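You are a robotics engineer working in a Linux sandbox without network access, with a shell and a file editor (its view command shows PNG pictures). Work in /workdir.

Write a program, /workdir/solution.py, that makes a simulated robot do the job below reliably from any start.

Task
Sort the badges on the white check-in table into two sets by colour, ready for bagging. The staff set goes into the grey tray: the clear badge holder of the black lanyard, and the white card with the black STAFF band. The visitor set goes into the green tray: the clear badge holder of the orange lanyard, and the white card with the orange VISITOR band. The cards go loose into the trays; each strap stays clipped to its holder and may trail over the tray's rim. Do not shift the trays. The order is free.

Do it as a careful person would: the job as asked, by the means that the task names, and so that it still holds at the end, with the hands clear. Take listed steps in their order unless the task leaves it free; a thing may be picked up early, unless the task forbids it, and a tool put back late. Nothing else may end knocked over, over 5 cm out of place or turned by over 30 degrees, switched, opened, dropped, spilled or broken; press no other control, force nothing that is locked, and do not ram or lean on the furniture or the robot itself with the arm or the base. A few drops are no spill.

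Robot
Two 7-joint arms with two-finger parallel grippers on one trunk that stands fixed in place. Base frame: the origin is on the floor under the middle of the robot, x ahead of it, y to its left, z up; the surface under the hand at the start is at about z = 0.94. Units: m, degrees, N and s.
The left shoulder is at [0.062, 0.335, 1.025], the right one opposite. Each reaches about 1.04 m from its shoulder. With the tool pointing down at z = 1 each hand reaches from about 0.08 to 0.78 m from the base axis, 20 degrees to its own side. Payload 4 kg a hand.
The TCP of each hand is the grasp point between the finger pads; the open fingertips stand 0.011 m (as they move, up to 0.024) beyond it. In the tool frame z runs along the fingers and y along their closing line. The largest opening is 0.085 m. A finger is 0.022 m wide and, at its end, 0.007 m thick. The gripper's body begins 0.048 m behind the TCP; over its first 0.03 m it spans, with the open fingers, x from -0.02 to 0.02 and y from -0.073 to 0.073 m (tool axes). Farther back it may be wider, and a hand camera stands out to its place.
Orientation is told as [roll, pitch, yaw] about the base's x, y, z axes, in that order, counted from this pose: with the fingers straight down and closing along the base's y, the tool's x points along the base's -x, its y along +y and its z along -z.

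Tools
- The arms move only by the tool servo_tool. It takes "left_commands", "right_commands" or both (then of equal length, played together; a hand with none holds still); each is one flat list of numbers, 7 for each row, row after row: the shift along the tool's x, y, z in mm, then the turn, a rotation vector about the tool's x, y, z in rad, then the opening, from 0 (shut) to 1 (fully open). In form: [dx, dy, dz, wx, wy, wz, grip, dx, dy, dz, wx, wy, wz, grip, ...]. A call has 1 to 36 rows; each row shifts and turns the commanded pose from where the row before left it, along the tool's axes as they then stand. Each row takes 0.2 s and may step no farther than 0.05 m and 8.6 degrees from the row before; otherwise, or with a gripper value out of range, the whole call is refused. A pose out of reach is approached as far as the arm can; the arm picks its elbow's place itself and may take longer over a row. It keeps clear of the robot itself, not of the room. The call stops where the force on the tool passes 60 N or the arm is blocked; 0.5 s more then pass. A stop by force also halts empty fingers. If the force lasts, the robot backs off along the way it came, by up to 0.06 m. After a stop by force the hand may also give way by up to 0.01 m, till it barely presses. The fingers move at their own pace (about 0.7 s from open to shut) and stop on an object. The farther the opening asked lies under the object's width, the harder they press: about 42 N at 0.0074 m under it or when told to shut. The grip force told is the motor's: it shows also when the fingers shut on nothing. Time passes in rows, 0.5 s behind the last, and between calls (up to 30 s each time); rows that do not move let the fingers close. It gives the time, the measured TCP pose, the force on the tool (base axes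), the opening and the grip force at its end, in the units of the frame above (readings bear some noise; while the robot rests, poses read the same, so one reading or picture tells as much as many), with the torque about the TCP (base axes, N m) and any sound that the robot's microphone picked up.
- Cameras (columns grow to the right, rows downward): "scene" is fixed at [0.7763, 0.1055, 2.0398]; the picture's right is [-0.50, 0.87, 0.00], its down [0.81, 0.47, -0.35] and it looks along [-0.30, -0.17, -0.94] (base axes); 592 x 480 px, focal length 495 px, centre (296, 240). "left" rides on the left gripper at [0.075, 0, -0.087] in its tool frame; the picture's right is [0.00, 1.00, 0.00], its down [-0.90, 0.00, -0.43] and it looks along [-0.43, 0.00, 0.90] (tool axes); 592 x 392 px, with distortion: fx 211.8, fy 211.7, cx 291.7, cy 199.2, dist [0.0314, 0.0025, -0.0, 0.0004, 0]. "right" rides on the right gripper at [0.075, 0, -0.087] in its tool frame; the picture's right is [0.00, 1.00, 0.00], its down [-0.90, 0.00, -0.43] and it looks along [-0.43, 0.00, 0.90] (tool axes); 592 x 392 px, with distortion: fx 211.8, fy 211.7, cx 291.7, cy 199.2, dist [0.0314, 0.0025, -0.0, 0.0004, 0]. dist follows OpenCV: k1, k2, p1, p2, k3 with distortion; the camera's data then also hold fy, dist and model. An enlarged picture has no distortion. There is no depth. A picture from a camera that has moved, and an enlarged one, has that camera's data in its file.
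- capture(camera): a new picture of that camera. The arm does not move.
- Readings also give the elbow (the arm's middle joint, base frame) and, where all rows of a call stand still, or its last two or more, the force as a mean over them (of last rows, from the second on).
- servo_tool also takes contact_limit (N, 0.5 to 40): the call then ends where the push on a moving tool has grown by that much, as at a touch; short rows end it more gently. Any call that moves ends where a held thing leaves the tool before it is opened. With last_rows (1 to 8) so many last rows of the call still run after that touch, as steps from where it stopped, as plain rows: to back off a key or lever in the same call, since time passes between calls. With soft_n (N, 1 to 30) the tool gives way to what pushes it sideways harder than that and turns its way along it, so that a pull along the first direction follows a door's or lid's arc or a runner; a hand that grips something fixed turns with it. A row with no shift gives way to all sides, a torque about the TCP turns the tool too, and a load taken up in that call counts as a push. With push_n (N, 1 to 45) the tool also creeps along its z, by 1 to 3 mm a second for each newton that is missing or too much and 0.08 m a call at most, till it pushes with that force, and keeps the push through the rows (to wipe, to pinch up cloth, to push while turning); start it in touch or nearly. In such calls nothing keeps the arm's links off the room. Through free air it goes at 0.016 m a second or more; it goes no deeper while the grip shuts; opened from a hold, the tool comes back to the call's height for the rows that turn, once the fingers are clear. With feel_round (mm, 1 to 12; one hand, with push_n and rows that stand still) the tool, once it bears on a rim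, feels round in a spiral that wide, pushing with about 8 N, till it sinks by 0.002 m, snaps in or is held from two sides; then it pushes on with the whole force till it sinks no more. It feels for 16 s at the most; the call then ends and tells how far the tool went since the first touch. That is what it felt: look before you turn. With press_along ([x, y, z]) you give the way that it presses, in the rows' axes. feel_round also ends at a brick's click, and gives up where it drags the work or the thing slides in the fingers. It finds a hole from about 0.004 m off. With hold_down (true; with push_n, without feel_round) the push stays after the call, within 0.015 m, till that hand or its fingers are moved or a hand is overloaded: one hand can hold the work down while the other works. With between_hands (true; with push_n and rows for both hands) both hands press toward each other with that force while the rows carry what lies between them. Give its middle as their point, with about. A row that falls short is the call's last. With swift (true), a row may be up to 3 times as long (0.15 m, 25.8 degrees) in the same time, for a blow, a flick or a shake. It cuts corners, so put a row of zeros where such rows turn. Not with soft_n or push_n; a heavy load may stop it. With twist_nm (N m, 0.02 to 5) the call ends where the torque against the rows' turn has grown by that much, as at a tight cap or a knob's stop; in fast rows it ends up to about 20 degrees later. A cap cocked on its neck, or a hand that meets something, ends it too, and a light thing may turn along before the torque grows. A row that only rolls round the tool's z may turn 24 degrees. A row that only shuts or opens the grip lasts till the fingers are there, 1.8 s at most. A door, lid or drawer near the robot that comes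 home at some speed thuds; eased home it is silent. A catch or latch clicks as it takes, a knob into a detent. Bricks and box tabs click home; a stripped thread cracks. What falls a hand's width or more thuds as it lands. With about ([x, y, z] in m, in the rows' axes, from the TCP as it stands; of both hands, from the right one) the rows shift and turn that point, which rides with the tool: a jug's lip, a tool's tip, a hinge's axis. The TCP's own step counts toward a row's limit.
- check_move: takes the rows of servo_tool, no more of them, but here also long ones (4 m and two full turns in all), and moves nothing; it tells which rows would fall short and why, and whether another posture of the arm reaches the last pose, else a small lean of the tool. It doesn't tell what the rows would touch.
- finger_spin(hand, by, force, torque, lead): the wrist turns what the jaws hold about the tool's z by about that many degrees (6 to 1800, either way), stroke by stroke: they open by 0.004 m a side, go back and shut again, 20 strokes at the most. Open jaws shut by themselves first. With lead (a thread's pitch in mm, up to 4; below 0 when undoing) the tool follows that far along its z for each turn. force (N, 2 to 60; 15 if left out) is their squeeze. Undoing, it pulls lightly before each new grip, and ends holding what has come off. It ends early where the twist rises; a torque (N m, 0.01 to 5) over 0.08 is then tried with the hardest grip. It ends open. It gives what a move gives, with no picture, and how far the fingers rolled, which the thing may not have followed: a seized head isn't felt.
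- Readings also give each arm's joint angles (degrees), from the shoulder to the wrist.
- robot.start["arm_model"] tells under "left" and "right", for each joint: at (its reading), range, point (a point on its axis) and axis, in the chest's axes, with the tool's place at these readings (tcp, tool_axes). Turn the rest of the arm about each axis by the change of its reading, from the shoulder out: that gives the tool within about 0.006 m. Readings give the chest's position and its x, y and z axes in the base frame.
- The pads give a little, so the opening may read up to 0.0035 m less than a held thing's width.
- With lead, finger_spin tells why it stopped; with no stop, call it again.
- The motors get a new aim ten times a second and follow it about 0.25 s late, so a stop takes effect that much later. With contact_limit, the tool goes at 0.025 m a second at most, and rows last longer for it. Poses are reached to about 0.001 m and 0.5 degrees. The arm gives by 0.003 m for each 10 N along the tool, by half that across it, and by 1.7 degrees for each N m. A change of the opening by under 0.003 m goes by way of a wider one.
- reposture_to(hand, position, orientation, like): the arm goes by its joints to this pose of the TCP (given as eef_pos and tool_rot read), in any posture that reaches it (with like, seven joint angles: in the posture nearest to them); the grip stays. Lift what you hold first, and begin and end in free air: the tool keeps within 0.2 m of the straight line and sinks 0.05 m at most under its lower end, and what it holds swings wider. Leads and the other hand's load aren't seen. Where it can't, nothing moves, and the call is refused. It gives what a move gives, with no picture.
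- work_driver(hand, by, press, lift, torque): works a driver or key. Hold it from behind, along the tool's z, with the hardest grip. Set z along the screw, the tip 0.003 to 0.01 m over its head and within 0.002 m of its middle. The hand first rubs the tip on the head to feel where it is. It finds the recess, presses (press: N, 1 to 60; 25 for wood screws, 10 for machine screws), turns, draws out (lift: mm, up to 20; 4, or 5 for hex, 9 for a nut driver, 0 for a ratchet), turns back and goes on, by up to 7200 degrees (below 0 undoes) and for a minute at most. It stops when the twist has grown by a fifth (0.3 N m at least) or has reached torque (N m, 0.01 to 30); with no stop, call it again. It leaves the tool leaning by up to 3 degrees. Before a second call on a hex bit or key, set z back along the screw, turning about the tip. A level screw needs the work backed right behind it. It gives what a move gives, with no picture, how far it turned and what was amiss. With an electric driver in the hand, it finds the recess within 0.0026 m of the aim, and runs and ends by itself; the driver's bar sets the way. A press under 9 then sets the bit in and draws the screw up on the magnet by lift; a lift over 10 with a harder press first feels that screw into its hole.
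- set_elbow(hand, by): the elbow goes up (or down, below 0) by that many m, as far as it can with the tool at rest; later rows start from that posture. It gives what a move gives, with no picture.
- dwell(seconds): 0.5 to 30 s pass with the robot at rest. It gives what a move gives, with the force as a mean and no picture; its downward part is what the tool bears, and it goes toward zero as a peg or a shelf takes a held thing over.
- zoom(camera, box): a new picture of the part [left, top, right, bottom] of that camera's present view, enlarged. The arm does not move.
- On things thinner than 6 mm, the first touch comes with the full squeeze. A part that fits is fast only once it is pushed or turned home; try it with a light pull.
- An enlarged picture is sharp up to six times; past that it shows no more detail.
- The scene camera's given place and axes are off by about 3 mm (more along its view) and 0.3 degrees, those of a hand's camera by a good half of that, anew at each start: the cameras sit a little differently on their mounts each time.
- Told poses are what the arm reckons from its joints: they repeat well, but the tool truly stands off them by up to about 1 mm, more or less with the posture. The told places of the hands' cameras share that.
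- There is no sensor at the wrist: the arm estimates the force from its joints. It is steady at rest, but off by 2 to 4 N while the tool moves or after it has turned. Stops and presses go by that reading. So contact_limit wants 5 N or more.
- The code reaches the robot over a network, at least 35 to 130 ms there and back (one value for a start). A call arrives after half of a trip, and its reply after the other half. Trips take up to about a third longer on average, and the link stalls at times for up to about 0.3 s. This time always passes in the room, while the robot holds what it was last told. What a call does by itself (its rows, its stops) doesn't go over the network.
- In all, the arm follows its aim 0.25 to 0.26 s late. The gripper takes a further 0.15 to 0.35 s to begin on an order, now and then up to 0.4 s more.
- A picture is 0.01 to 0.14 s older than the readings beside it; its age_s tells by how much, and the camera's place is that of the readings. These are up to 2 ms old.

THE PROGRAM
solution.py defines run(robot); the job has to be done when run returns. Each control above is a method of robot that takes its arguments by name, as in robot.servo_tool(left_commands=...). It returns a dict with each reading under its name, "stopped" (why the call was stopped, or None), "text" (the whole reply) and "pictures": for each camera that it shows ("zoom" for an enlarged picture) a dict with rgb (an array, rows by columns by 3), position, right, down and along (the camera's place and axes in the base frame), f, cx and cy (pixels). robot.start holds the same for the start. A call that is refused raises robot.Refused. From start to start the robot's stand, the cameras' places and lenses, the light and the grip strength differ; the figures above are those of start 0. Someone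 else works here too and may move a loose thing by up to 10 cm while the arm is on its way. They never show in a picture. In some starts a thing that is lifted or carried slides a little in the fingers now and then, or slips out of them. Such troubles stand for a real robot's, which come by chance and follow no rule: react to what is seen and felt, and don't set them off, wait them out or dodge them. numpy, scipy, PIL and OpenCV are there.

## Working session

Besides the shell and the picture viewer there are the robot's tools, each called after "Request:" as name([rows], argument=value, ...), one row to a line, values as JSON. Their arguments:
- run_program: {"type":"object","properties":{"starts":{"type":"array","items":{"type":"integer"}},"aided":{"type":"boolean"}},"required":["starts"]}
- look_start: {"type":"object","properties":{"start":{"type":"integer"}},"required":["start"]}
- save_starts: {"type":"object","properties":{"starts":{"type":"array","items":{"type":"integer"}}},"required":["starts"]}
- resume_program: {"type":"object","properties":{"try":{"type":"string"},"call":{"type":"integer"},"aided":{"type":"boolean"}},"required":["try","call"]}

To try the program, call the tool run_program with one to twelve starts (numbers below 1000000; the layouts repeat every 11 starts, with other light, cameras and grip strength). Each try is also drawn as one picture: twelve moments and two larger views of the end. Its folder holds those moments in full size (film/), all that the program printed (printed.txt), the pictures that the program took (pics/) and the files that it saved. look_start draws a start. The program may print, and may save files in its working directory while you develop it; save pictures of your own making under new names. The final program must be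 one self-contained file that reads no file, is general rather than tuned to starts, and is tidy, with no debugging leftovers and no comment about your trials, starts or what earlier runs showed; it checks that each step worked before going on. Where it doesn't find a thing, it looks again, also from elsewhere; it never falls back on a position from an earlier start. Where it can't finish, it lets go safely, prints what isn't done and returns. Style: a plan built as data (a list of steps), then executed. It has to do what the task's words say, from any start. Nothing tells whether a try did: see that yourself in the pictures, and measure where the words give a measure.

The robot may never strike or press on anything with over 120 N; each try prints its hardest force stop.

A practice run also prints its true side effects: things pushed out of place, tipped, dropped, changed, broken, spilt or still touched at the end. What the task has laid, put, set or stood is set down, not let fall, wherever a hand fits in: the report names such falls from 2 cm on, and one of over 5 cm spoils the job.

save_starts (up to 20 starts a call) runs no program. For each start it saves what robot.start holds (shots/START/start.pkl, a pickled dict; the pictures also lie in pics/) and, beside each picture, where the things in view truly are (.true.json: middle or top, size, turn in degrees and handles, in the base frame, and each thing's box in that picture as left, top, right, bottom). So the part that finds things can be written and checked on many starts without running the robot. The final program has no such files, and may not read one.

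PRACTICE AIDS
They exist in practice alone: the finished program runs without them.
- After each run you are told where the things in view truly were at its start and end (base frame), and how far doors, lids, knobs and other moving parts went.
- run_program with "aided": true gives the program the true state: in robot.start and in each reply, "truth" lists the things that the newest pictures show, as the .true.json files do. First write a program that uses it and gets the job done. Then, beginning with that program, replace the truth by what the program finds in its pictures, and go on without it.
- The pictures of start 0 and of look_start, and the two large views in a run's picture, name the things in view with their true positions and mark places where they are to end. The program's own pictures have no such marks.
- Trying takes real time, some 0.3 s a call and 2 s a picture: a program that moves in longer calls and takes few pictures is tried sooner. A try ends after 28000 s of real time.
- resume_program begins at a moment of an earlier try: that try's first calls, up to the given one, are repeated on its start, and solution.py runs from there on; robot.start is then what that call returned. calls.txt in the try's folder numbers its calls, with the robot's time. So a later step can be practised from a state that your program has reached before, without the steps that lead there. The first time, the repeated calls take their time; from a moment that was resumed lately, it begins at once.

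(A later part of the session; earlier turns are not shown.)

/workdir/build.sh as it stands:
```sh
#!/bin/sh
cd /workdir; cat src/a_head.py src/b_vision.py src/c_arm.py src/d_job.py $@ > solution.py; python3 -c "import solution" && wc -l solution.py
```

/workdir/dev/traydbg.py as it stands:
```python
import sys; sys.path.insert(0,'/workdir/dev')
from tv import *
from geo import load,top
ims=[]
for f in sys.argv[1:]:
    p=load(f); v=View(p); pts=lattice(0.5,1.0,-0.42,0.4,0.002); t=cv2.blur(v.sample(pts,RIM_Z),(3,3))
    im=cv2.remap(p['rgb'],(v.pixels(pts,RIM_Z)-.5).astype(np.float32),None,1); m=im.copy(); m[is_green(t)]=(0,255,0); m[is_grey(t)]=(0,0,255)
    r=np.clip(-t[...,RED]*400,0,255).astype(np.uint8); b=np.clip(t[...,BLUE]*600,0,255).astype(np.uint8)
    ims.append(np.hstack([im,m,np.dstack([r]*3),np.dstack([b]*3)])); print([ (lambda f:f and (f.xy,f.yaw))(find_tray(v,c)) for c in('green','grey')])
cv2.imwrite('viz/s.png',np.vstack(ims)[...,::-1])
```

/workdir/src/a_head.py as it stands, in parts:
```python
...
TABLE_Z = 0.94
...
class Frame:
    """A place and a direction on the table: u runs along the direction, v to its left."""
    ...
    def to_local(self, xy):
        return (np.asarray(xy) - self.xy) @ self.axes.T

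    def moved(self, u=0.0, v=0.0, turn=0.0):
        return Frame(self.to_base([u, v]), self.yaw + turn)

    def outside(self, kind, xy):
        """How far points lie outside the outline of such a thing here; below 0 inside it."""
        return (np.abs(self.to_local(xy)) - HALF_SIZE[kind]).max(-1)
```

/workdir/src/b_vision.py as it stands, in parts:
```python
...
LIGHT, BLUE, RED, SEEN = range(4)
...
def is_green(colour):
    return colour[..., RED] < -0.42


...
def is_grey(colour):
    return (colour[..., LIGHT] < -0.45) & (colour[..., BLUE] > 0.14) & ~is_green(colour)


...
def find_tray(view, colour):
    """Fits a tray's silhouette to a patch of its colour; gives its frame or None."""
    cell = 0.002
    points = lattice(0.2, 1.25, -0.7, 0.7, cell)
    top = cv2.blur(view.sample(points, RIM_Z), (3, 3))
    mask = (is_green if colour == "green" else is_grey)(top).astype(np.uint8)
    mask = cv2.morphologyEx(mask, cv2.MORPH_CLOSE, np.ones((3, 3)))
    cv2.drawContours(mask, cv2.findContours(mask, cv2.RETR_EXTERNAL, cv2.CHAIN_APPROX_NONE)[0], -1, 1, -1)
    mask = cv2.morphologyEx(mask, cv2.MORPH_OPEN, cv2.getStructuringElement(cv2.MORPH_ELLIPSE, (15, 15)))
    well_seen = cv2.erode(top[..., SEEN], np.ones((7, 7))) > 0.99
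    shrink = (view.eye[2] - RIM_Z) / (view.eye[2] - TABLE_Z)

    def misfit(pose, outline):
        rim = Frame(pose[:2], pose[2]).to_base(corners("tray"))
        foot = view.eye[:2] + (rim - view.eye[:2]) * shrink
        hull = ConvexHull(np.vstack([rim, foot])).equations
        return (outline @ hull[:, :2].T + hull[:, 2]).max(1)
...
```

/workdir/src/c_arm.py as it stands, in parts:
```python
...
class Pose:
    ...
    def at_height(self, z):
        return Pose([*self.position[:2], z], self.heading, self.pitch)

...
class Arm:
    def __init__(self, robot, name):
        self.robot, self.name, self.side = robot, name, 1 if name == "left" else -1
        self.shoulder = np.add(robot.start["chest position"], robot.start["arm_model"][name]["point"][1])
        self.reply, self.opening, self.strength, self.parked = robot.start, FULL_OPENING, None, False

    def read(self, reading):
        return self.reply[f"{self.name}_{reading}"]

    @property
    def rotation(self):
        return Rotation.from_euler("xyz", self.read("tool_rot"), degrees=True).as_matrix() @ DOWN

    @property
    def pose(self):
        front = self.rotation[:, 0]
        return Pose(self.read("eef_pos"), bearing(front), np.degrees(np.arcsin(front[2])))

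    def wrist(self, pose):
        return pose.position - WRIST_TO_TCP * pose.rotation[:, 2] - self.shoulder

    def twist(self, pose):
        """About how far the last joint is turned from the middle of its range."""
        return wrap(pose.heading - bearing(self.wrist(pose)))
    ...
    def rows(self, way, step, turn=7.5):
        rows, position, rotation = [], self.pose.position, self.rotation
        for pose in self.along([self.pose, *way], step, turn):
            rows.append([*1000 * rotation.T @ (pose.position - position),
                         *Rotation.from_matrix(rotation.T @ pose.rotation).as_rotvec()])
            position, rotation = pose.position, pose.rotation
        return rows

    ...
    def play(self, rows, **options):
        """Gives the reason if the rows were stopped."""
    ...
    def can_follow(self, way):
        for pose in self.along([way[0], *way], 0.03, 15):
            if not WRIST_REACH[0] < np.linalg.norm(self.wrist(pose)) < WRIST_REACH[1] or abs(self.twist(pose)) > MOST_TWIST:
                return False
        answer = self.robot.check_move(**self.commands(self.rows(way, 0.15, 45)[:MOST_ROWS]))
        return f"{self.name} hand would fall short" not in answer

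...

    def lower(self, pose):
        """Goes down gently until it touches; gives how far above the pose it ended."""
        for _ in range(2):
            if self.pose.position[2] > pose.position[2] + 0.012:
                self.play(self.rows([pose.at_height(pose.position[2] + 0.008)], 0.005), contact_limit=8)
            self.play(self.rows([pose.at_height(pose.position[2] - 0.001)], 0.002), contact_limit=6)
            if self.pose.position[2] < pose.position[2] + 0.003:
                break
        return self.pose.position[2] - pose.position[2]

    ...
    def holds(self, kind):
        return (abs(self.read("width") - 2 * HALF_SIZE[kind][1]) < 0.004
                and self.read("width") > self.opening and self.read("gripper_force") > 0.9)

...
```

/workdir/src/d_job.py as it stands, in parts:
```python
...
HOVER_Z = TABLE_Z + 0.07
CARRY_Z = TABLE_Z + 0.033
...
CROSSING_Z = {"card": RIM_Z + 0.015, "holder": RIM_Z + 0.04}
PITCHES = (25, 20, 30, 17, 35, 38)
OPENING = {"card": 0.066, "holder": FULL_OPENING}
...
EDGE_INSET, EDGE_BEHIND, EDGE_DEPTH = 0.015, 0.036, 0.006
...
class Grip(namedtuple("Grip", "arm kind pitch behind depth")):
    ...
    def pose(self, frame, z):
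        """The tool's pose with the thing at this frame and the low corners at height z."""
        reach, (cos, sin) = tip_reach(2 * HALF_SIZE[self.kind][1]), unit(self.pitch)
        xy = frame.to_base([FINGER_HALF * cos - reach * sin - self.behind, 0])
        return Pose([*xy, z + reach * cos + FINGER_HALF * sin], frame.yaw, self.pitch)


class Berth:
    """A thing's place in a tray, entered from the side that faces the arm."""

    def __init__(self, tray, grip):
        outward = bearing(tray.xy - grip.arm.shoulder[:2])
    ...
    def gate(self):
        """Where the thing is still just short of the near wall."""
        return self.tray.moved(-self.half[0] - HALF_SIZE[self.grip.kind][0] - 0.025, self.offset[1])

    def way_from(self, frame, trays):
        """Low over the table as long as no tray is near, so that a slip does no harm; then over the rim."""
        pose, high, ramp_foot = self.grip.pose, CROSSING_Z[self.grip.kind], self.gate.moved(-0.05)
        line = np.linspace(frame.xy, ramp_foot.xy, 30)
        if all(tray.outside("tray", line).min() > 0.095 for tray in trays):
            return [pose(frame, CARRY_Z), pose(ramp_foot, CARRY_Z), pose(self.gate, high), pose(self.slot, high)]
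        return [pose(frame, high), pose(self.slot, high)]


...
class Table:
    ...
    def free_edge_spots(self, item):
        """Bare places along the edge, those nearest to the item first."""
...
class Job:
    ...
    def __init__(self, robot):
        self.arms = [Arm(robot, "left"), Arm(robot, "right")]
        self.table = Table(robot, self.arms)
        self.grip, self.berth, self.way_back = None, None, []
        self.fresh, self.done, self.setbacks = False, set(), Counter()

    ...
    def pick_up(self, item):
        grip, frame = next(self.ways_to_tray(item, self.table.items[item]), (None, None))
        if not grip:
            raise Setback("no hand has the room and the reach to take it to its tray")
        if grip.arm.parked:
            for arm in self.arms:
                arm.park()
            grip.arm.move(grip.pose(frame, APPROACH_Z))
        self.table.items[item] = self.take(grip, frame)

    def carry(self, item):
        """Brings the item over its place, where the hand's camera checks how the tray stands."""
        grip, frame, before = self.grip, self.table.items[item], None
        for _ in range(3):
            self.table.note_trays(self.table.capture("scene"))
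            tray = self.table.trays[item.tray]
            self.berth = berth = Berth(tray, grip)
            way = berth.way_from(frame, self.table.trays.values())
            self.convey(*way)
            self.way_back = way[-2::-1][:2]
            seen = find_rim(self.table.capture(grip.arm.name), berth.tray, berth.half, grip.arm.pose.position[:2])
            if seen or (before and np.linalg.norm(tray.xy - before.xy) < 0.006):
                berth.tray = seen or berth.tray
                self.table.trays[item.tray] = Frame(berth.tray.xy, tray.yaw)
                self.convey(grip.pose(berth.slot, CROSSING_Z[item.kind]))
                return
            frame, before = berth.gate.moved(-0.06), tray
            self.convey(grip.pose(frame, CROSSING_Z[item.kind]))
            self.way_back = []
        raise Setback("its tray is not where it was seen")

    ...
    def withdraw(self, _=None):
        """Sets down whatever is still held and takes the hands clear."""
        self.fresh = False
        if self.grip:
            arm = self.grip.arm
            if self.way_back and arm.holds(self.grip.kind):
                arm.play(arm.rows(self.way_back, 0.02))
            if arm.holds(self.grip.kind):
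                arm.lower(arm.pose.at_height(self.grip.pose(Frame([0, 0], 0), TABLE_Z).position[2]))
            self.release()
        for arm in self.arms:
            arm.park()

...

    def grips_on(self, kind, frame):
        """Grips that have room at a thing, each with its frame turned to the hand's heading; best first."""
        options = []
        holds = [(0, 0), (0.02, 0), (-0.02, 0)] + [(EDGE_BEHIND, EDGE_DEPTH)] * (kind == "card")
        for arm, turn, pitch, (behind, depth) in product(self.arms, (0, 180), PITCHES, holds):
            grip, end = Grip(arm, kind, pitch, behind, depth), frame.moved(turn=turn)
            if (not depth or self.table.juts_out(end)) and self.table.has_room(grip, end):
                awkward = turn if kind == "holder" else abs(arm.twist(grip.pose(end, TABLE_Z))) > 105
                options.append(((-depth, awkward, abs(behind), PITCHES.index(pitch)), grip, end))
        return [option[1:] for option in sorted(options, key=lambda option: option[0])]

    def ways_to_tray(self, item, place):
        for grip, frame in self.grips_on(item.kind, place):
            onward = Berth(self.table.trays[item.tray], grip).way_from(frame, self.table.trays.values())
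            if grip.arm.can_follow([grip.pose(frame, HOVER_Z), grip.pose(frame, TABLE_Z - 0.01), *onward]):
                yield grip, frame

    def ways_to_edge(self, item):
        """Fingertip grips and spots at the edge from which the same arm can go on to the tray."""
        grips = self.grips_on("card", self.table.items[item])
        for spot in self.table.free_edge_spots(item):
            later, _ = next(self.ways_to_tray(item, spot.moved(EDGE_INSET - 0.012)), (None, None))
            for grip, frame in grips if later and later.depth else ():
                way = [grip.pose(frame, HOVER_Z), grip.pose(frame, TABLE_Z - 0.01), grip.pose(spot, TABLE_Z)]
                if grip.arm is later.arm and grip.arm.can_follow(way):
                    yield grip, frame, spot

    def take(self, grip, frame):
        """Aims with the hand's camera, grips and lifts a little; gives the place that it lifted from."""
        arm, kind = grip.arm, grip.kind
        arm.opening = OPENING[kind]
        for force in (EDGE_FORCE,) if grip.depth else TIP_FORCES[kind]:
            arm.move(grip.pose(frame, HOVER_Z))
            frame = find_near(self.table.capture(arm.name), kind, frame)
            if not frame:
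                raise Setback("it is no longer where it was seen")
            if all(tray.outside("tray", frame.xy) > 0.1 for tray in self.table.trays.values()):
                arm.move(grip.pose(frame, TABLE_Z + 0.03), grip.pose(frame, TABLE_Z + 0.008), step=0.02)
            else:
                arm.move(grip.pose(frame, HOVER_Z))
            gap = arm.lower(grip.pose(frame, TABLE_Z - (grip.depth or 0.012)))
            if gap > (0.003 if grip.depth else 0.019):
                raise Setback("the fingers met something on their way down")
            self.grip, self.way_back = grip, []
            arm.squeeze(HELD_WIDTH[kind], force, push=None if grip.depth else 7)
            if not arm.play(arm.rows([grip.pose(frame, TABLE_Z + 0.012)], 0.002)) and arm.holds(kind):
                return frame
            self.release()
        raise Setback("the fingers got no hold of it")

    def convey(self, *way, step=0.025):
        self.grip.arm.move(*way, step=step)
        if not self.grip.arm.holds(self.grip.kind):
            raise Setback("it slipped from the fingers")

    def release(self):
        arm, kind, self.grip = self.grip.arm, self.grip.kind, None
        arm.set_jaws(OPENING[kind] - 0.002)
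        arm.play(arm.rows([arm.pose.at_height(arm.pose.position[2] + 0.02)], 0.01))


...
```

View /workdir/viz/s.png

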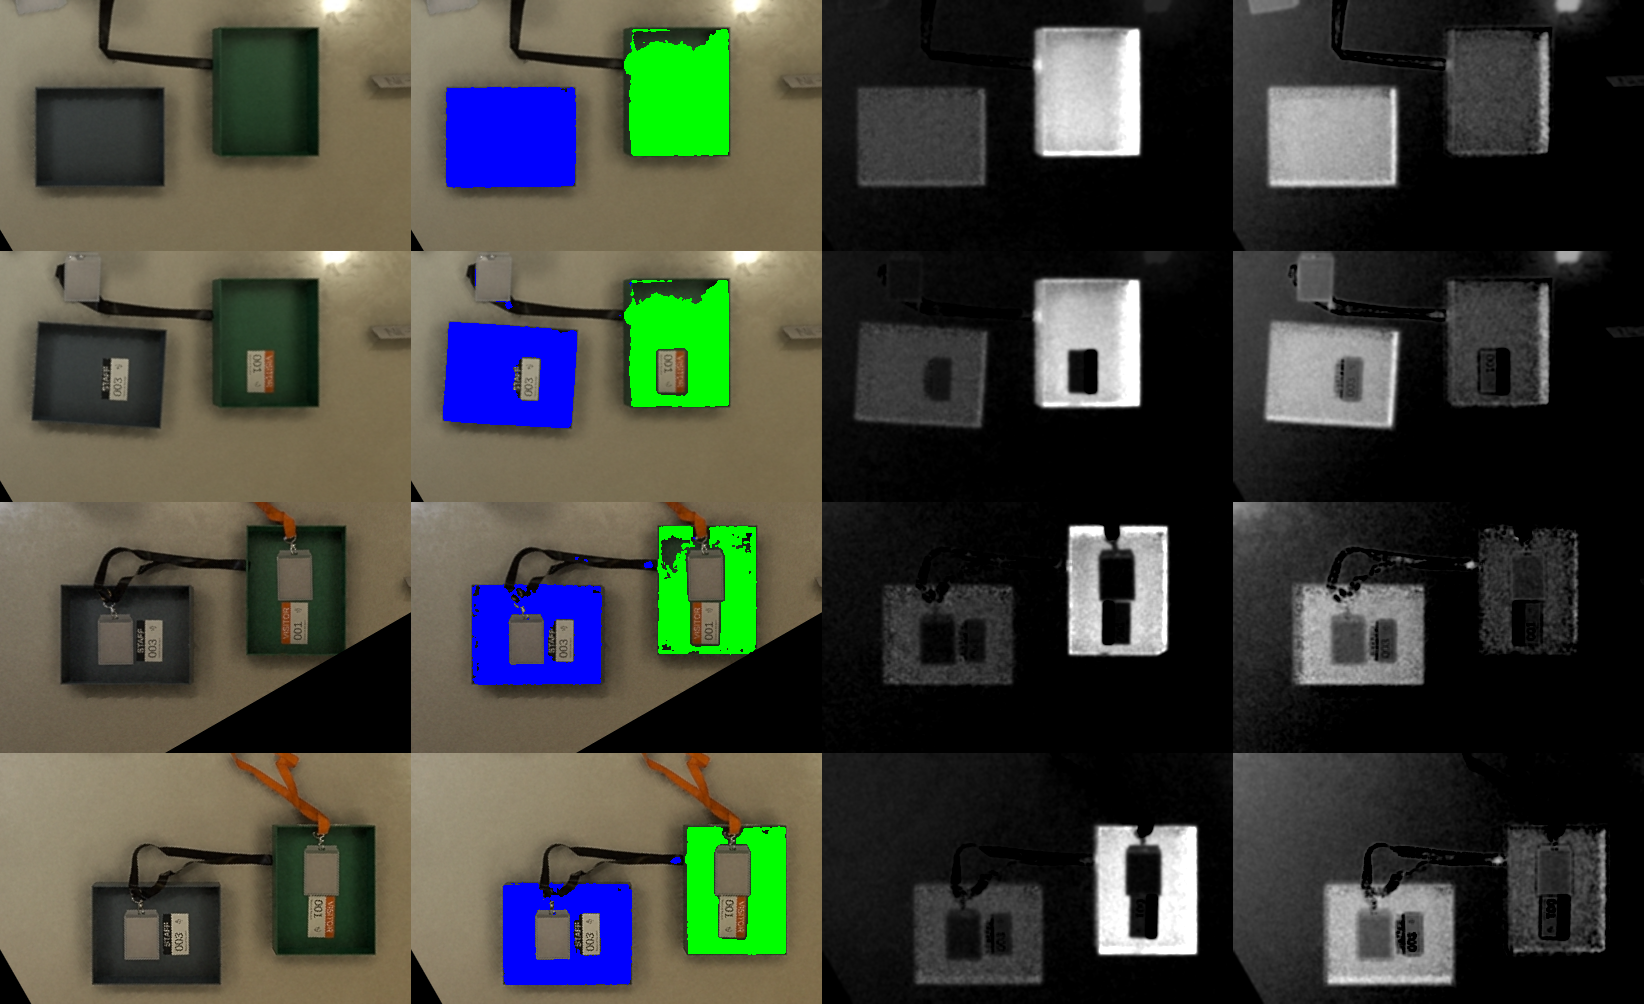

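```bash
cd /workdir && python3 - <<'E'
def sub(path, pairs):
    s=open(path).read()
    for a,b in pairs:
        assert s.count(a)==1,(path,a,s.count(a))
        s=s.replace(a,b)
    open(path,'w').write(s)
open('dev/sub.py','w').write('''def sub(path, pairs):
    s=open(path).read()
    for a,b in pairs:
        assert s.count(a)==1,(path,a,s.count(a))
        s=s.replace(a,b)
    open(path,'w').write(s)
def between(path,a,b,new):
    s=open(path).read(); i=s.index(a); j=s.index(b,i) if b else len(s)
    open(path,'w').write(s[:i]+new+s[j:])
''')
sub('src/b_vision.py',[
("    return colour[..., RED] < -0.42","    return (colour[..., RED] < -0.24) & (colour[..., RED] + colour[..., BLUE] < -0.14)"),
("(colour[..., BLUE] > 0.14) & ~is_green(colour)","(colour[..., BLUE] - colour[..., RED] / 2 > 0.18) & ~is_green(colour)"),
("    mask = cv2.morphologyEx(mask, cv2.MORPH_CLOSE, np.ones((3, 3)))\n","    disc = cv2.getStructuringElement(cv2.MORPH_ELLIPSE, (19, 19))\n    mask = cv2.morphologyEx(cv2.medianBlur(mask, 5), cv2.MORPH_CLOSE, disc)\n"),
("cv2.MORPH_OPEN, cv2.getStructuringElement(cv2.MORPH_ELLIPSE, (15, 15)))","cv2.MORPH_OPEN, disc)"),
])
sub('src/c_arm.py',[
('''    def lower(self, pose):
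        """Goes down gently until it touches; gives how far above the pose it ended."""''','''    def lower(self, pose, past=0.001):
        """Goes gently down to a pose, or so far past it, until it touches; gives how far above it ended."""'''),
("pose.position[2] - 0.001)], 0.002)","pose.position[2] - past)], 0.002)"),
("if self.pose.position[2] > pose.position[2] + 0.012:","if np.linalg.norm(self.pose.position - pose.position) > 0.012:"),
])
sub('src/d_job.py',[
("PITCHES = (","RUN_IN = {\"card\": 0.02, \"holder\": 0.035}\nPITCHES = ("),
('''        """Low over the table as long as no tray is near, so that a slip does no harm; then over the rim."""
        pose, high, ramp_foot = self.grip.pose, CROSSING_Z[self.grip.kind], self.gate.moved(-0.05)
        line = np.linspace(frame.xy, ramp_foot.xy, 30)
        if all(tray.outside("tray", line).min() > 0.095 for tray in trays):
            return [pose(frame, CARRY_Z), pose(ramp_foot, CARRY_Z), pose(self.gate, high), pose(self.slot, high)]
        return [pose(frame, high), pose(self.slot, high)]
''','''        """The low way while no tray is near, the place where it ends, and the way from there over the rim."""
        grip, high, foot = self.grip, CROSSING_Z[self.grip.kind], self.gate.moved(-0.05)
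        line = np.linspace(frame.xy, foot.xy, 30)
        if all(tray.outside("tray", line).min() > 0.095 for tray in trays):
            low = [grip.pose(frame, CARRY_Z), grip.pose(foot, CARRY_Z)]
            return low, foot, [grip.pose(self.gate, high), grip.run_in(self.slot)]
        return [], frame, [grip.pose(frame, high), grip.run_in(self.slot)]
'''),
('''frame.yaw, self.pitch)

''','''frame.yaw, self.pitch)

    def run_in(self, frame):
        """Where the way down to a place begins. It slants, so that a hanging hook trails and props nothing up."""
        return self.pose(frame.moved(-RUN_IN[self.kind]), CROSSING_Z[self.kind])

'''),
("self.grip, self.berth, self.way_back = None, None, []","self.grip, self.berth, self.refuge = None, None, None"),
('''            way = berth.way_from(frame, self.table.trays.values())
            self.convey(*way)
            self.way_back = way[-2::-1][:2]
''','''            low, foot, high = berth.way_from(frame, self.table.trays.values())
            if low:
                self.convey(*low)
            self.refuge = foot
            self.convey(*high)
'''),
("                self.convey(grip.pose(berth.slot, CROSSING_Z[item.kind]))\n","""                self.convey(grip.run_in(berth.slot))
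"""),
("""            self.convey(grip.pose(frame, CROSSING_Z[item.kind]))
            self.way_back = []
""","""            self.convey(grip.run_in(frame))
"""),
('''            arm = self.grip.arm
            if self.way_back and arm.holds(self.grip.kind):
                arm.play(arm.rows(self.way_back, 0.02))
            if arm.holds(self.grip.kind):
                arm.lower(arm.pose.at_height(self.grip.pose(Frame([0, 0], 0), TABLE_Z).position[2]))
            self.release()
''','''            grip, arm = self.grip, self.grip.arm
            if self.refuge and arm.holds(grip.kind):
                above = grip.run_in(self.refuge)
                arm.play(arm.rows([arm.pose.at_height(above.position[2]), above], 0.02))
            if arm.holds(grip.kind):
                arm.lower(grip.pose(self.refuge or grip.held_at, TABLE_Z))
            self.release()
'''),
('''    def run_in(self''','''    @property
    def held_at(self):
        """The frame of the thing in the fingers, as the arm stands now."""
        here = Frame(self.arm.pose.position[:2], self.arm.pose.heading)
        return here.moved(-here.to_local(self.pose(here, TABLE_Z).position[:2])[0])

    def run_in(self'''),
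("    def grips_on(self, kind, frame):","    def grips_on(self, arm, kind, frame):"),
("for arm, turn, pitch, (behind, depth) in product(self.arms, (0, 180), PITCHES, holds):","for turn, pitch, (behind, depth) in product((0, 180), PITCHES, holds):"),
('''    def ways_to_tray(self, item, place):
        for grip, frame in self.grips_on(item.kind, place):
            onward = Berth(self.table.trays[item.tray], grip).way_from(frame, self.table.trays.values())
            if grip.arm.can_follow([grip.pose(frame, HOVER_Z), grip.pose(frame, TABLE_Z - 0.01), *onward]):
                yield grip, frame
''','''    def arms_for(self, item):
        return sorted(self.arms, key=lambda arm: np.linalg.norm(arm.shoulder[:2] - self.table.trays[item.tray].xy))

    def ways_to_tray(self, item, grips):
        for grip, frame in grips:
            low, _, high = Berth(self.table.trays[item.tray], grip).way_from(frame, self.table.trays.values())
            if grip.arm.can_follow([grip.pose(frame, HOVER_Z), grip.pose(frame, TABLE_Z - 0.01), *low, *high]):
                yield grip, frame
'''),
('''        grips = self.grips_on("card", self.table.items[item])
        for spot in self.table.free_edge_spots(item):
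            later, _ = next(self.ways_to_tray(item, spot.moved(EDGE_INSET - 0.012)), (None, None))
            for grip, frame in grips if later and later.depth else ():
                way = [grip.pose(frame, HOVER_Z), grip.pose(frame, TABLE_Z - 0.01), grip.pose(spot, TABLE_Z)]
                if grip.arm is later.arm and grip.arm.can_follow(way):
                    yield grip, frame, spot
''','''        arm = self.arms_for(item)[0]
        grips = self.grips_on(arm, "card", self.table.items[item])
        for spot in self.table.free_edge_spots(item):
            rest = spot.moved(EDGE_INSET - 0.005)
            if any(self.ways_to_tray(item, [(grip, end) for grip, end in self.grips_on(arm, "card", rest) if grip.depth])):
                for grip, frame in grips:
                    if arm.can_follow([grip.pose(frame, HOVER_Z), grip.pose(frame, TABLE_Z - 0.01), grip.pose(rest, TABLE_Z)]):
                        yield grip, frame, spot
'''),
('''        grip, frame = next(self.ways_to_tray(item, self.table.items[item]), (None, None))
''','''        grips = [entry for arm in self.arms_for(item) for entry in self.grips_on(arm, item.kind, self.table.items[item])]
        grip, frame = next(self.ways_to_tray(item, grips), (None, None))
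'''),
('''            gap = arm.lower(grip.pose(frame, TABLE_Z - (grip.depth or 0.012)))
            if gap > (0.003 if grip.depth else 0.019):
''','''            gap = arm.lower(grip.pose(frame, TABLE_Z - grip.depth), past=0.001 if grip.depth else 0.012)
            if gap > (0.003 if grip.depth else 0.007):
'''),
("self.grip, self.way_back = grip, []","self.grip, self.refuge = grip, None"),
])
E
./build.sh dev/harness.py; python3 dev/tv.py tray 'runs/009*/data.pkl' first:scene after:scene | awk '{print $1,$2,$3,$4,$5,$6,$7,$8,$9}' | sed 's/np.float64//g' | awk 'NR%5==0||NR%5==1||/None/'; python3 dev/traydbg.py runs/010_start4/pics/{011,169}_scene.png $(ls runs/010_start0/pics/*_scene.png | tail -1)
```

```text
979 solution.py
009_start10:3 [([-0.0, -2.0], 1.0), ([-2.0, -5.0], -0.1)] ((0.2995), -0.2)
009_start10:47 [([-0.0, -5.0], -0.7), ([-3.0, -5.0], 0.1)] ((0.2996), -0.2)
009_start11:3 [([-0.0, 4.0], 0.1), ([-0.0, 1.0], -0.0)] ((0.197), -0.1)
009_start11:47 [([0.0, 4.0], 0.1), ([0.0, 0.0], 0.0)] ((0.197), -0.1)
009_start4:3 [([3.0, -1.0], 1.8), ([4.0, -2.0], -0.1)] ((0.2031), -0.0)
009_start4:47 [([3.0, -3.0], 0.2), ([4.0, -2.0], -0.3)] ((0.203), -0.0)
009_start5:3 [([-6.0, 11.0], 0.1), ([-7.0, 12.0], 0.3)] ((0.2953), 0.2)
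009_start5:47 [([-7.0, 11.0], -0.1), ([-7.0, 12.0], 0.1)] ((0.2954), 0.2)
009_start6:3 [([-3.0, 4.0], -0.0), ([-2.0, 3.0], 0.3)] ((0.1943), 0.1)
009_start6:77 [([-3.0, 3.0], 0.1), ([-3.0, 2.0], 0.8)] ((0.1942), 0.1)
009_start7:3 [([6.0, 3.0], 0.4), ([7.0, 5.0], 0.3)] ((0.2079), -0.0)
009_start7:56 [([6.0, 3.0], 0.3), ([7.0, 4.0], -0.1)] ((0.2079), -0.1)
009_start8:3 [([1.0, 7.0], 0.2), ([3.0, 5.0], -0.0)] ((0.3003), 0.1)
009_start8:47 [([1.0, 7.0], 0.3), ([3.0, 5.0], 0.0)] ((0.3004), 0.1)
009_start9:3 [([1.0, -3.0], 1.3), ([2.0, -5.0], 0.4)] ((0.3037), -0.0)
009_start9:56 [([1.0, -3.0], 1.3), ([1.0, -5.0], 0.3)] ((0.3037), -0.0)
[(array([0.68336889, 0.11756345]), -179.36601661750672), (array([ 0.77414937, -0.22098767]), 90.02091947432268)]
[(array([0.68391308, 0.11717625]), -179.63746130996776), (array([ 0.74810928, -0.22242325]), 86.22844476332557)]
[(array([0.67586774, 0.17119251]), 179.75301099012597), (array([ 0.76456554, -0.16840321]), 90.40327520305362)]
```

Request:
run_program(starts=[20,21,22,23,24,25,26,27])

```text
start 20: the program ran to its end; ended at 390 s after 229 calls; force stops 0; side effects: none; picture: runs/011_start20/film.png
truly, at the start (base frame, m): long black lanyard's badge holder middle [0.575, -0.24, 0.942], turned -81.0 degrees; packed tray middle [0.87, -0.12, 0.965], turned 0.0 degrees; orange lanyard's badge holder middle [0.335, 0.02, 0.942], turned -180.0 degrees; returns tray middle [0.78, 0.22, 0.965], turned -90.0 degrees; access card middle [0.39, 0.15, 0.94], turned -90.0 degrees; access card middle [0.39, 0.27, 0.94], turned -90.0 degrees; snap hook middle [0.383, 0.012, 0.943], turned to -71.0 degrees (shut -76.0, open 75.0); swivel ring middle [0.389, -0.008, 0.944], turned to -0.0 degrees (shut 0.0,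 open 360.0); tape crimp middle [0.396, -0.026, 0.943], turned to 8.8 degrees (shut -170.0, open 170.0); orange lanyard middle [0.388, -0.089, 0.945], its own corners [[0.391, -0.044, 0.941], [0.41, -0.038, 0.943], [0.392, -0.044, 0.943], [0.41, -0.038, 0.941]], 76% lying open; tape crimp middle [0.569, -0.147, 0.942], turned to -5.9 degrees (shut -170.0, open 170.0)
truly, at the end (base frame, m): long black lanyard's badge holder middle [0.878, -0.156, 0.945], turned -1.0 degrees; packed tray middle [0.87, -0.12, 0.965], turned 0.0 degrees; orange lanyard's badge holder middle [0.748, 0.22, 0.945], turned 1.0 degrees; returns tray middle [0.786, 0.219, 0.965], turned -90.0 degrees; access card middle [0.879, -0.081, 0.943], turned 179.0 degrees; access card middle [0.849, 0.22, 0.944], turned 1.0 degrees
truly, parts that move: snap hook turns from -76 (shut) to 75 (open) degrees: -71 at the start, -74.9 to 3.4 on the way, -6.1 at the end; swivel ring turns from 0 (shut) to 360 (open) degrees: -0 at the start, -4.8 to 180 on the way, 180 at the end; tape crimp turns from -170 (shut) to 170 (open) degrees: 8.8 at the start, 8.8 to 8.8 on the way, 8.8 at the end; tape crimp turns from -170 (shut) to 170 (open) degrees: -5.9 at the start, -5.9 to -5.9 on the way, -5.9 at the end; swivel ring turns from 0 (shut) to 360 (open) degrees: -0 at the start, -0 to -0 on the way, -0 at the end; swivel ring turns from 0 (shut) to 360 (open) degrees: -0 at the start, -0 to -0 on the way, -0 at the end; snap hook turns from -76 (shut) to 75 (open) degrees: -71 at the start, -71 to -71 on the way, -71 at the end; snap hook turns from -75 (shut) to 75 (open) degrees: -9.3 at the start, -9.3 to -9.3 on the way, -9.3 at the end
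holder of the black lanyard, confirm: the right hand fell short
holder of the orange lanyard, lay_down: the hand was stopped above the tray's floor

start 21: the program ran to its end; ended at 297 s after 170 calls; force stops 0; side effects: none; picture: runs/011_start21/film.png
truly, at the start (base frame, m): long black lanyard's badge holder middle [0.575, -0.24, 0.942], turned -81.0 degrees; packed tray middle [0.87, -0.12, 0.965], turned 0.0 degrees; orange lanyard's badge holder middle [0.335, 0.02, 0.942], turned -180.0 degrees; returns tray middle [0.78, 0.22, 0.965], turned -90.0 degrees; access card middle [0.39, 0.15, 0.94], turned -90.0 degrees; access card middle [0.39, 0.27, 0.94], turned -90.0 degrees; snap hook middle [0.383, 0.012, 0.943], turned to -71.0 degrees (shut -76.0, open 75.0); swivel ring middle [0.389, -0.008, 0.944], turned to -0.0 degrees (shut 0.0, open 360.0); tape crimp middle [0.396, -0.026, 0.943], turned to 8.8 degrees (shut -170.0, open 170.0); orange lanyard middle [0.388, -0.089, 0.945], its own corners [[0.391, -0.044, 0.941], [0.41, -0.038, 0.943], [0.392, -0.044, 0.943], [0.41, -0.038, 0.941]], 76% lying open
truly, at the end (base frame, m): long black lanyard's badge holder middle [0.879, -0.152, 0.945], turned 1.0 degrees; packed tray middle [0.87, -0.12, 0.965], turned 0.0 degrees; orange lanyard's badge holder middle [0.745, 0.236, 0.945], turned 0.0 degrees; returns tray middle [0.778, 0.237, 0.965], turned -88.0 degrees; access card middle [0.878, -0.08, 0.943], turned 179.0 degrees; access card middle [0.841, 0.238, 0.944], turned 3.0 degrees
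truly, parts that move: snap hook turns from -76 (shut) to 75 (open) degrees: -71 at the start, -72.9 to 12.6 on the way, 12.6 at the end; swivel ring turns from 0 (shut) to 360 (open) degrees: -0 at the start, -0 to 180 on the way, 180 at the end; tape crimp turns from -170 (shut) to 170 (open) degrees: 8.8 at the start, -84.6 to 101.4 on the way, 91.5 at the end; swivel ring turns from 0 (shut) to 360 (open) degrees: -0 at the start, -0 to -0 on the way, -0 at the end; tape crimp turns from -170 (shut) to 170 (open) degrees: 8.8 at the start, 8.8 to 8.8 on the way, 8.8 at the end; tape crimp turns from -170 (shut) to 170 (open) degrees: -5.9 at the start, -5.9 to -5.9 on the way, -5.9 at the end; swivel ring turns from 0 (shut) to 360 (open) degrees: -0 at the start, -0 to -0 on the way, -0 at the end; snap hook turns from -76 (shut) to 75 (open) degrees: -71 at the start, -71 to -71 on the way, -71 at the end
holder of the black lanyard, confirm: the right hand fell short

start 22: the program ran to its end; ended at 771 s after 791 calls; force stops 0; side effects: none; picture: runs/011_start22/film.png
truly, at the start (base frame, m): long black lanyard's badge holder middle [0.476, -0.29, 0.942], turned -81.0 degrees; packed tray middle [0.77, -0.17, 0.965], turned 0.0 degrees; orange lanyard's badge holder middle [0.235, -0.03, 0.942], turned -180.0 degrees; returns tray middle [0.68, 0.17, 0.965], turned -90.0 degrees; access card middle [0.29, 0.1, 0.94], turned -90.0 degrees; access card middle [0.29, 0.22, 0.94], turned -90.0 degrees; orange lanyard middle [0.288, -0.139, 0.945], its own corners [[0.291, -0.094, 0.941], [0.31, -0.088, 0.943], [0.292, -0.094, 0.943], [0.31, -0.087, 0.941]], 76% lying open; tape crimp middle [0.296, -0.076, 0.943], turned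 to 8.8 degrees (shut -170.0, open 170.0); swivel ring middle [0.289, -0.058, 0.944], turned to -0.0 degrees (shut 0.0, open 360.0); snap hook middle [0.283, -0.038, 0.943], turned to -71.0 degrees (shut -76.0, open 75.0); tape crimp middle [0.469, -0.197, 0.942], turned to -5.9 degrees (shut -170.0, open 170.0); swivel ring middle [0.469, -0.216, 0.943], turned to -0.0 degrees (shut 0.0, open 360.0); snap hook middle [0.469, -0.237, 0.943], turned to -9.3 degrees (shut -75.0, open 75.0); long black lanyard middle [0.576, -0.088, 0.943], its own corners [[0.479, -0.181, 0.941], [0.479, -0.181, 0.943], [0.459, -0.181, 0.943], [0.459, -0.181, 0.941]], 61% lying open
truly, at the end (base frame, m): long black lanyard's badge holder middle [0.777, -0.205, 0.945], turned 0.0 degrees; packed tray middle [0.77, -0.17, 0.965], turned 0.0 degrees; orange lanyard's badge holder middle [0.419, 0.163, 0.962], turned 0.0 degrees; returns tray middle [0.683, 0.169, 0.965], turned -90.0 degrees; access card middle [0.778, -0.131, 0.943], turned -180.0 degrees; access card middle [0.747, 0.168, 0.944], turned 3.0 degrees; check-in sign middle [0.67, 0.497, 0.961], turned -88.0 degrees
truly, parts that move: tape crimp turns from -170 (shut) to 170 (open) degrees: 8.8 at the start, 8.8 to 8.8 on the way, 8.8 at the end; swivel ring turns from 0 (shut) to 360 (open) degrees: -0 at the start, -0 to -0 on the way, -0 at the end; snap hook turns from -76 (shut) to 75 (open) degrees: -71 at the start, -71 to -71 on the way, -71 at the end; tape crimp turns from -170 (shut) to 170 (open) degrees: -5.9 at the start, -5.9 to -5.9 on the way, -5.9 at the end; swivel ring turns from 0 (shut) to 360 (open) degrees: -0 at the start, -0 to -0 on the way, -0 at the end; snap hook turns from -75 (shut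) to 75 (open) degrees: -9.3 at the start, -9.3 to -9.3 on the way, -9.3 at the end; snap hook turns from -76 (shut) to 75 (open) degrees: -71 at the start, -75.9 to 2.1 on the way, -1.1 at the end; snap hook turns from -75 (shut) to 75 (open) degrees: -9.3 at the start, -59.1 to 43.3 on the way, 9.7 at the end
holder of the orange lanyard, lay_down: the hand was stopped above the tray's floor
holder of the orange lanyard, locate: it, its tray or the table's edge is nowhere to be seen
holder of the orange lanyard, locate: it, its tray or the table's edge is nowhere to be seen
holder of the orange lanyard, locate: it, its tray or the table's edge is nowhere to be seen
holder of the orange lanyard, locate: it, its tray or the table's edge is nowhere to be seen
holder of the orange lanyard, locate: it, its tray or the table's edge is nowhere to be seen
holder of the orange lanyard, locate: it, its tray or the table's edge is nowhere to be seen
Not done: the holder of the orange lanyard is not in the green tray.

start 23: the program ran to its end; ended at 281 s after 185 calls; force stops 0; side effects: none; picture: runs/011_start23/film.png
truly, at the start (base frame, m): long black lanyard's badge holder middle [0.475, -0.34, 0.942], turned -81.0 degrees; packed tray middle [0.77, -0.22, 0.965], turned 0.0 degrees; orange lanyard's badge holder middle [0.235, -0.08, 0.942], turned -180.0 degrees; returns tray middle [0.68, 0.12, 0.965], turned -90.0 degrees; access card middle [0.29, 0.05, 0.94], turned -90.0 degrees; access card middle [0.29, 0.17, 0.94], turned -90.0 degrees; orange lanyard middle [0.288, -0.189, 0.945], its own corners [[0.291, -0.144, 0.941], [0.31, -0.138, 0.943], [0.292, -0.144, 0.943], [0.31, -0.137, 0.941]], 76% lying open; tape crimp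 middle [0.296, -0.126, 0.943], turned to 8.8 degrees (shut -170.0, open 170.0); swivel ring middle [0.289, -0.108, 0.944], turned to -0.0 degrees (shut 0.0, open 360.0); snap hook middle [0.283, -0.088, 0.943], turned to -71.0 degrees (shut -76.0, open 75.0); tape crimp middle [0.469, -0.247, 0.942], turned to -5.9 degrees (shut -170.0, open 170.0); swivel ring middle [0.469, -0.266, 0.943], turned to -0.0 degrees (shut 0.0, open 360.0); snap hook middle [0.468, -0.287, 0.943], turned to -9.3 degrees (shut -75.0, open 75.0); long black lanyard middle [0.576, -0.138, 0.943], its own corners [[0.479, -0.231, 0.941], [0.479, -0.231, 0.943], [0.459, -0.231, 0.943], [0.459, -0.231, 0.941]], 61% lying open
truly, at the end (base frame, m): long black lanyard's badge holder middle [0.779, -0.254, 0.945], turned 1.0 degrees; packed tray middle [0.77, -0.22, 0.965], turned 0.0 degrees; orange lanyard's badge holder middle [0.64, 0.12, 0.945], turned 2.0 degrees; returns tray middle [0.681, 0.121, 0.965], turned -90.0 degrees; access card middle [0.778, -0.181, 0.943], turned -180.0 degrees; access card middle [0.743, 0.119, 0.944], turned 2.0 degrees
truly, parts that move: tape crimp turns from -170 (shut) to 170 (open) degrees: 8.8 at the start, 8.8 to 8.8 on the way, 8.8 at the end; swivel ring turns from 0 (shut) to 360 (open) degrees: -0 at the start, -0 to -0 on the way, -0 at the end; snap hook turns from -76 (shut) to 75 (open) degrees: -71 at the start, -71 to -71 on the way, -71 at the end; tape crimp turns from -170 (shut) to 170 (open) degrees: -5.9 at the start, -5.9 to -5.9 on the way, -5.9 at the end; swivel ring turns from 0 (shut) to 360 (open) degrees: -0 at the start, -0 to -0 on the way, -0 at the end; snap hook turns from -75 (shut) to 75 (open) degrees: -9.3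 at the start, -9.3 to -9.3 on the way, -9.3 at the end; snap hook turns from -75 (shut) to 75 (open) degrees: -9.3 at the start, -39.4 to 32.4 on the way, 20.5 at the end; swivel ring turns from 0 (shut) to 360 (open) degrees: -0 at the start, -4 to 41.9 on the way, 0 at the end

start 24: the program ran to its end; ended at 336 s after 211 calls; force stops 0; side effects: none; picture: runs/011_start24/film.png
truly, at the start (base frame, m): long black lanyard's badge holder middle [0.576, -0.24, 0.942], turned -81.0 degrees; packed tray middle [0.87, -0.12, 0.965], turned 0.0 degrees; orange lanyard's badge holder middle [0.335, 0.02, 0.942], turned -180.0 degrees; returns tray middle [0.78, 0.22, 0.965], turned -90.0 degrees; access card middle [0.39, 0.15, 0.94], turned -90.0 degrees; access card middle [0.39, 0.27, 0.94], turned -90.0 degrees; orange lanyard middle [0.388, -0.089, 0.945], its own corners [[0.391, -0.044, 0.941], [0.41, -0.038, 0.943], [0.392, -0.044, 0.943], [0.41, -0.037, 0.941]], 76% lying open; tape crimp middle [0.396, -0.026, 0.943], turned to 8.8 degrees (shut -170.0, open 170.0); swivel ring middle [0.389, -0.008, 0.944], turned to -0.0 degrees (shut 0.0, open 360.0); snap hook middle [0.383, 0.012, 0.943], turned to -71.0 degrees (shut -76.0, open 75.0); tape crimp middle [0.569, -0.147, 0.942], turned to -5.9 degrees (shut -170.0, open 170.0); swivel ring middle [0.569, -0.166, 0.943], turned to -0.0 degrees (shut 0.0, open 360.0); snap hook middle [0.569, -0.187, 0.943], turned to -9.3 degrees (shut -75.0, open 75.0); long black lanyard middle [0.676, -0.038, 0.943], its own corners [[0.579, -0.131, 0.941], [0.579, -0.131, 0.943], [0.559, -0.131, 0.943], [0.559, -0.131, 0.941]], 61% lying open
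truly, at the end (base frame, m): long black lanyard's badge holder middle [0.878, -0.153, 0.945], turned 1.0 degrees; packed tray middle [0.87, -0.12, 0.965], turned 0.0 degrees; orange lanyard's badge holder middle [0.743, 0.222, 0.945], turned 4.0 degrees; returns tray middle [0.78, 0.22, 0.965], turned -90.0 degrees; access card middle [0.877, -0.081, 0.943], turned -180.0 degrees; access card middle [0.843, 0.222, 0.944], turned 0.0 degrees
truly, parts that move: tape crimp turns from -170 (shut) to 170 (open) degrees: 8.8 at the start, 8.8 to 8.8 on the way, 8.8 at the end; swivel ring turns from 0 (shut) to 360 (open) degrees: -0 at the start, -0 to -0 on the way, -0 at the end; snap hook turns from -76 (shut) to 75 (open) degrees: -71 at the start, -71 to -71 on the way, -71 at the end; tape crimp turns from -170 (shut) to 170 (open) degrees: -5.9 at the start, -5.9 to -5.9 on the way, -5.9 at the end; swivel ring turns from 0 (shut) to 360 (open) degrees: -0 at the start, -0 to -0 on the way, -0 at the end; snap hook turns from -75 (shut) to 75 (open) degrees: -9.3 at the start, -9.3 to -9.3 on the way, -9.3 at the end; snap hook turns from -76 (shut) to 75 (open) degrees: -71 at the start, -75.9 to 6.7 on the way, 6.7 at the end; snap hook turns from -75 (shut) to 75 (open) degrees: -9.3 at the start, -69.7 to 38.4 on the way, 22.3 at the end
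VISITOR card, lay_at_edge: stopped in row 8 (left hand): the held thing left the tool; the commanded pose is now the measured one
holder of the black lanyard, confirm: the right hand fell short

start 25: the program ran to its end; ended at 357 s after 219 calls; force stops 0; side effects: none; picture: runs/011_start25/film.png
truly, at the start (base frame, m): long black lanyard's badge holder middle [0.475, -0.29, 0.942], turned -81.0 degrees; packed tray middle [0.77, -0.17, 0.965], turned 0.0 degrees; orange lanyard's badge holder middle [0.235, -0.03, 0.942], turned -180.0 degrees; returns tray middle [0.68, 0.17, 0.965], turned -90.0 degrees; access card middle [0.29, 0.1, 0.94], turned -90.0 degrees; access card middle [0.29, 0.22, 0.94], turned -90.0 degrees; orange lanyard middle [0.288, -0.139, 0.945], its own corners [[0.291, -0.094, 0.941], [0.31, -0.088, 0.943], [0.292, -0.094, 0.943], [0.31, -0.087, 0.941]], 76% lying open; tape crimp middle [0.296, -0.076, 0.943], turned to 8.8 degrees (shut -170.0, open 170.0); swivel ring middle [0.289, -0.058, 0.944], turned to -0.0 degrees (shut 0.0, open 360.0); snap hook middle [0.283, -0.038, 0.943], turned to -71.0 degrees (shut -76.0, open 75.0); tape crimp middle [0.469, -0.197, 0.942], turned to -5.9 degrees (shut -170.0, open 170.0); swivel ring middle [0.469, -0.216, 0.943], turned to -0.0 degrees (shut 0.0, open 360.0); snap hook middle [0.468, -0.237, 0.943], turned to -9.3 degrees (shut -75.0, open 75.0); long black lanyard middle [0.576, -0.088, 0.943], its own corners [[0.479, -0.181, 0.941], [0.479, -0.181, 0.943], [0.459, -0.181, 0.943], [0.459, -0.181, 0.941]], 61% lying open
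truly, at the end (base frame, m): long black lanyard's badge holder middle [0.777, -0.207, 0.945], turned -2.0 degrees; packed tray middle [0.77, -0.17, 0.965], turned 0.0 degrees; orange lanyard's badge holder middle [0.648, 0.17, 0.945], turned 1.0 degrees; returns tray middle [0.681, 0.17, 0.966], turned -90.0 degrees; access card middle [0.78, -0.134, 0.943], turned -180.0 degrees; access card middle [0.744, 0.169, 0.944], turned 2.0 degrees; check-in sign middle [0.67, 0.497, 0.961], turned -88.0 degrees
truly, parts that move: tape crimp turns from -170 (shut) to 170 (open) degrees: 8.8 at the start, 8.8 to 8.8 on the way, 8.8 at the end; swivel ring turns from 0 (shut) to 360 (open) degrees: -0 at the start, -0 to -0 on the way, -0 at the end; snap hook turns from -76 (shut) to 75 (open) degrees: -71 at the start, -71 to -71 on the way, -71 at the end; tape crimp turns from -170 (shut) to 170 (open) degrees: -5.9 at the start, -5.9 to -5.9 on the way, -5.9 at the end; swivel ring turns from 0 (shut) to 360 (open) degrees: -0 at the start, -0 to -0 on the way, -0 at the end; snap hook turns from -75 (shut) to 75 (open) degrees: -9.3 at the start, -9.3 to -9.3 on the way, -9.3 at the end; snap hook turns from -76 (shut) to 75 (open) degrees: -71 at the start, -75.9 to -71 on the way, -75.9 at the end; swivel ring turns from 0 (shut) to 360 (open) degrees: -0 at the start, -0.6 to 18.8 on the way, -0 at the end
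VISITOR card, lay_at_edge: stopped in row 4 (left hand): the held thing left the tool; the commanded pose is now the measured one

start 26: the program ran to its end; ended at 385 s after 246 calls; force stops 0; side effects: none; picture: runs/011_start26/film.png
truly, at the start (base frame, m): long black lanyard's badge holder middle [0.475, -0.34, 0.942], turned -81.0 degrees; packed tray middle [0.77, -0.22, 0.965], turned 0.0 degrees; orange lanyard's badge holder middle [0.235, -0.08, 0.942], turned -180.0 degrees; returns tray middle [0.68, 0.12, 0.965], turned -90.0 degrees; access card middle [0.29, 0.05, 0.94], turned -90.0 degrees; access card middle [0.29, 0.17, 0.94], turned -90.0 degrees; orange lanyard middle [0.288, -0.189, 0.945], its own corners [[0.291, -0.144, 0.941], [0.31, -0.138, 0.943], [0.292, -0.144, 0.943], [0.31, -0.137, 0.941]], 76% lying open; tape crimp middle [0.296, -0.126, 0.943], turned to 8.8 degrees (shut -170.0, open 170.0); swivel ring middle [0.289, -0.108, 0.944], turned to -0.0 degrees (shut 0.0, open 360.0); snap hook middle [0.283, -0.088, 0.943], turned to -71.0 degrees (shut -76.0, open 75.0); tape crimp middle [0.469, -0.247, 0.942], turned to -5.9 degrees (shut -170.0, open 170.0); swivel ring middle [0.469, -0.266, 0.943], turned to -0.0 degrees (shut 0.0, open 360.0); snap hook middle [0.468, -0.287, 0.943], turned to -9.3 degrees (shut -75.0, open 75.0); long black lanyard middle [0.576, -0.138, 0.943], its own corners [[0.479, -0.231, 0.941], [0.479, -0.231, 0.943], [0.459, -0.231, 0.943], [0.459, -0.231, 0.941]], 61% lying open
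truly, at the end (base frame, m): long black lanyard's badge holder middle [0.78, -0.252, 0.945], turned 0.0 degrees; packed tray middle [0.77, -0.22, 0.965], turned 0.0 degrees; orange lanyard's badge holder middle [0.639, 0.119, 0.945], turned 2.0 degrees; returns tray middle [0.681, 0.12, 0.965], turned -90.0 degrees; access card middle [0.783, -0.181, 0.943], turned 178.0 degrees; access card middle [0.743, 0.12, 0.944], turned 0.0 degrees
truly, parts that move: tape crimp turns from -170 (shut) to 170 (open) degrees: 8.8 at the start, 8.8 to 8.8 on the way, 8.8 at the end; swivel ring turns from 0 (shut) to 360 (open) degrees: -0 at the start, -0 to -0 on the way, -0 at the end; snap hook turns from -76 (shut) to 75 (open) degrees: -71 at the start, -71 to -71 on the way, -71 at the end; tape crimp turns from -170 (shut) to 170 (open) degrees: -5.9 at the start, -5.9 to -5.9 on the way, -5.9 at the end; swivel ring turns from 0 (shut) to 360 (open) degrees: -0 at the start, -0 to -0 on the way, -0 at the end; snap hook turns from -75 (shut) to 75 (open) degrees: -9.3 at the start, -9.3 to -9.3 on the way, -9.3 at the end; snap hook turns from -75 (shut) to 75 (open) degrees: -9.3 at the start, -67.8 to 20.5 on the way, 18.5 at the end; swivel ring turns from 0 (shut) to 360 (open) degrees: -0 at the start, -3.7 to 18.8 on the way, -0.1 at the end
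VISITOR card, lay_at_edge: it slipped from the fingers
VISITOR card, lay_at_edge: stopped in row 4 (left hand): the held thing left the tool; the commanded pose is now the measured one

start 27: the program ran to its end; ended at 384 s after 229 calls; force stops 0; side effects: none; picture: runs/011_start27/film.png
truly, at the start (base frame, m): long black lanyard's badge holder middle [0.575, -0.24, 0.942], turned -81.0 degrees; packed tray middle [0.87, -0.12, 0.965], turned 0.0 degrees; orange lanyard's badge holder middle [0.335, 0.02, 0.942], turned -180.0 degrees; returns tray middle [0.78, 0.22, 0.965], turned -90.0 degrees; access card middle [0.39, 0.15, 0.94], turned -90.0 degrees; access card middle [0.39, 0.27, 0.94], turned -90.0 degrees; orange lanyard middle [0.388, -0.089, 0.945], its own corners [[0.391, -0.044, 0.941], [0.41, -0.038, 0.943], [0.392, -0.044, 0.943], [0.41, -0.038, 0.941]], 76% lying open; tape crimp middle [0.396, -0.026, 0.943], turned to 8.8 degrees (shut -170.0, open 170.0); swivel ring middle [0.389, -0.008, 0.944], turned to -0.0 degrees (shut 0.0, open 360.0); snap hook middle [0.383, 0.012, 0.943], turned to -71.0 degrees (shut -76.0, open 75.0); tape crimp middle [0.569, -0.147, 0.942], turned to -5.9 degrees (shut -170.0, open 170.0); swivel ring middle [0.569, -0.166, 0.943], turned to -0.0 degrees (shut 0.0, open 360.0); snap hook middle [0.568, -0.187, 0.943], turned to -9.3 degrees (shut -75.0, open 75.0); long black lanyard middle [0.676, -0.038, 0.943], its own corners [[0.579, -0.131, 0.941], [0.579, -0.131, 0.943], [0.559, -0.131, 0.943], [0.559, -0.131, 0.941]], 61% lying open
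truly, at the end (base frame, m): long black lanyard's badge holder middle [0.877, -0.156, 0.945], turned -1.0 degrees; packed tray middle [0.87, -0.12, 0.965], turned 0.0 degrees; orange lanyard's badge holder middle [0.749, 0.221, 0.945], turned -1.0 degrees; returns tray middle [0.785, 0.22, 0.965], turned -90.0 degrees; access card middle [0.879, -0.083, 0.943], turned 180.0 degrees; access card middle [0.847, 0.22, 0.944], turned -1.0 degrees
truly, parts that move: tape crimp turns from -170 (shut) to 170 (open) degrees: 8.8 at the start, 8.8 to 8.8 on the way, 8.8 at the end; swivel ring turns from 0 (shut) to 360 (open) degrees: -0 at the start, -0 to -0 on the way, -0 at the end; snap hook turns from -76 (shut) to 75 (open) degrees: -71 at the start, -71 to -71 on the way, -71 at the end; tape crimp turns from -170 (shut) to 170 (open) degrees: -5.9 at the start, -5.9 to -5.9 on the way, -5.9 at the end; swivel ring turns from 0 (shut) to 360 (open) degrees: -0 at the start, -0 to -0 on the way, -0 at the end; snap hook turns from -75 (shut) to 75 (open) degrees: -9.3 at the start, -9.3 to -9.3 on the way, -9.3 at the end; snap hook turns from -76 (shut) to 75 (open) degrees: -71 at the start, -75.6 to 14.9 on the way, 14.9 at the end; snap hook turns from -75 (shut) to 75 (open) degrees: -9.3 at the start, -51.6 to 36.6 on the way, 22.3 at the end
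VISITOR card, lay_at_edge: stopped in row 8 (left hand): the held thing left the tool; the commanded pose is now the measured one
holder of the black lanyard, confirm: the right hand fell short
holder of the orange lanyard, lay_down: the hand was stopped above the tray's floor
```

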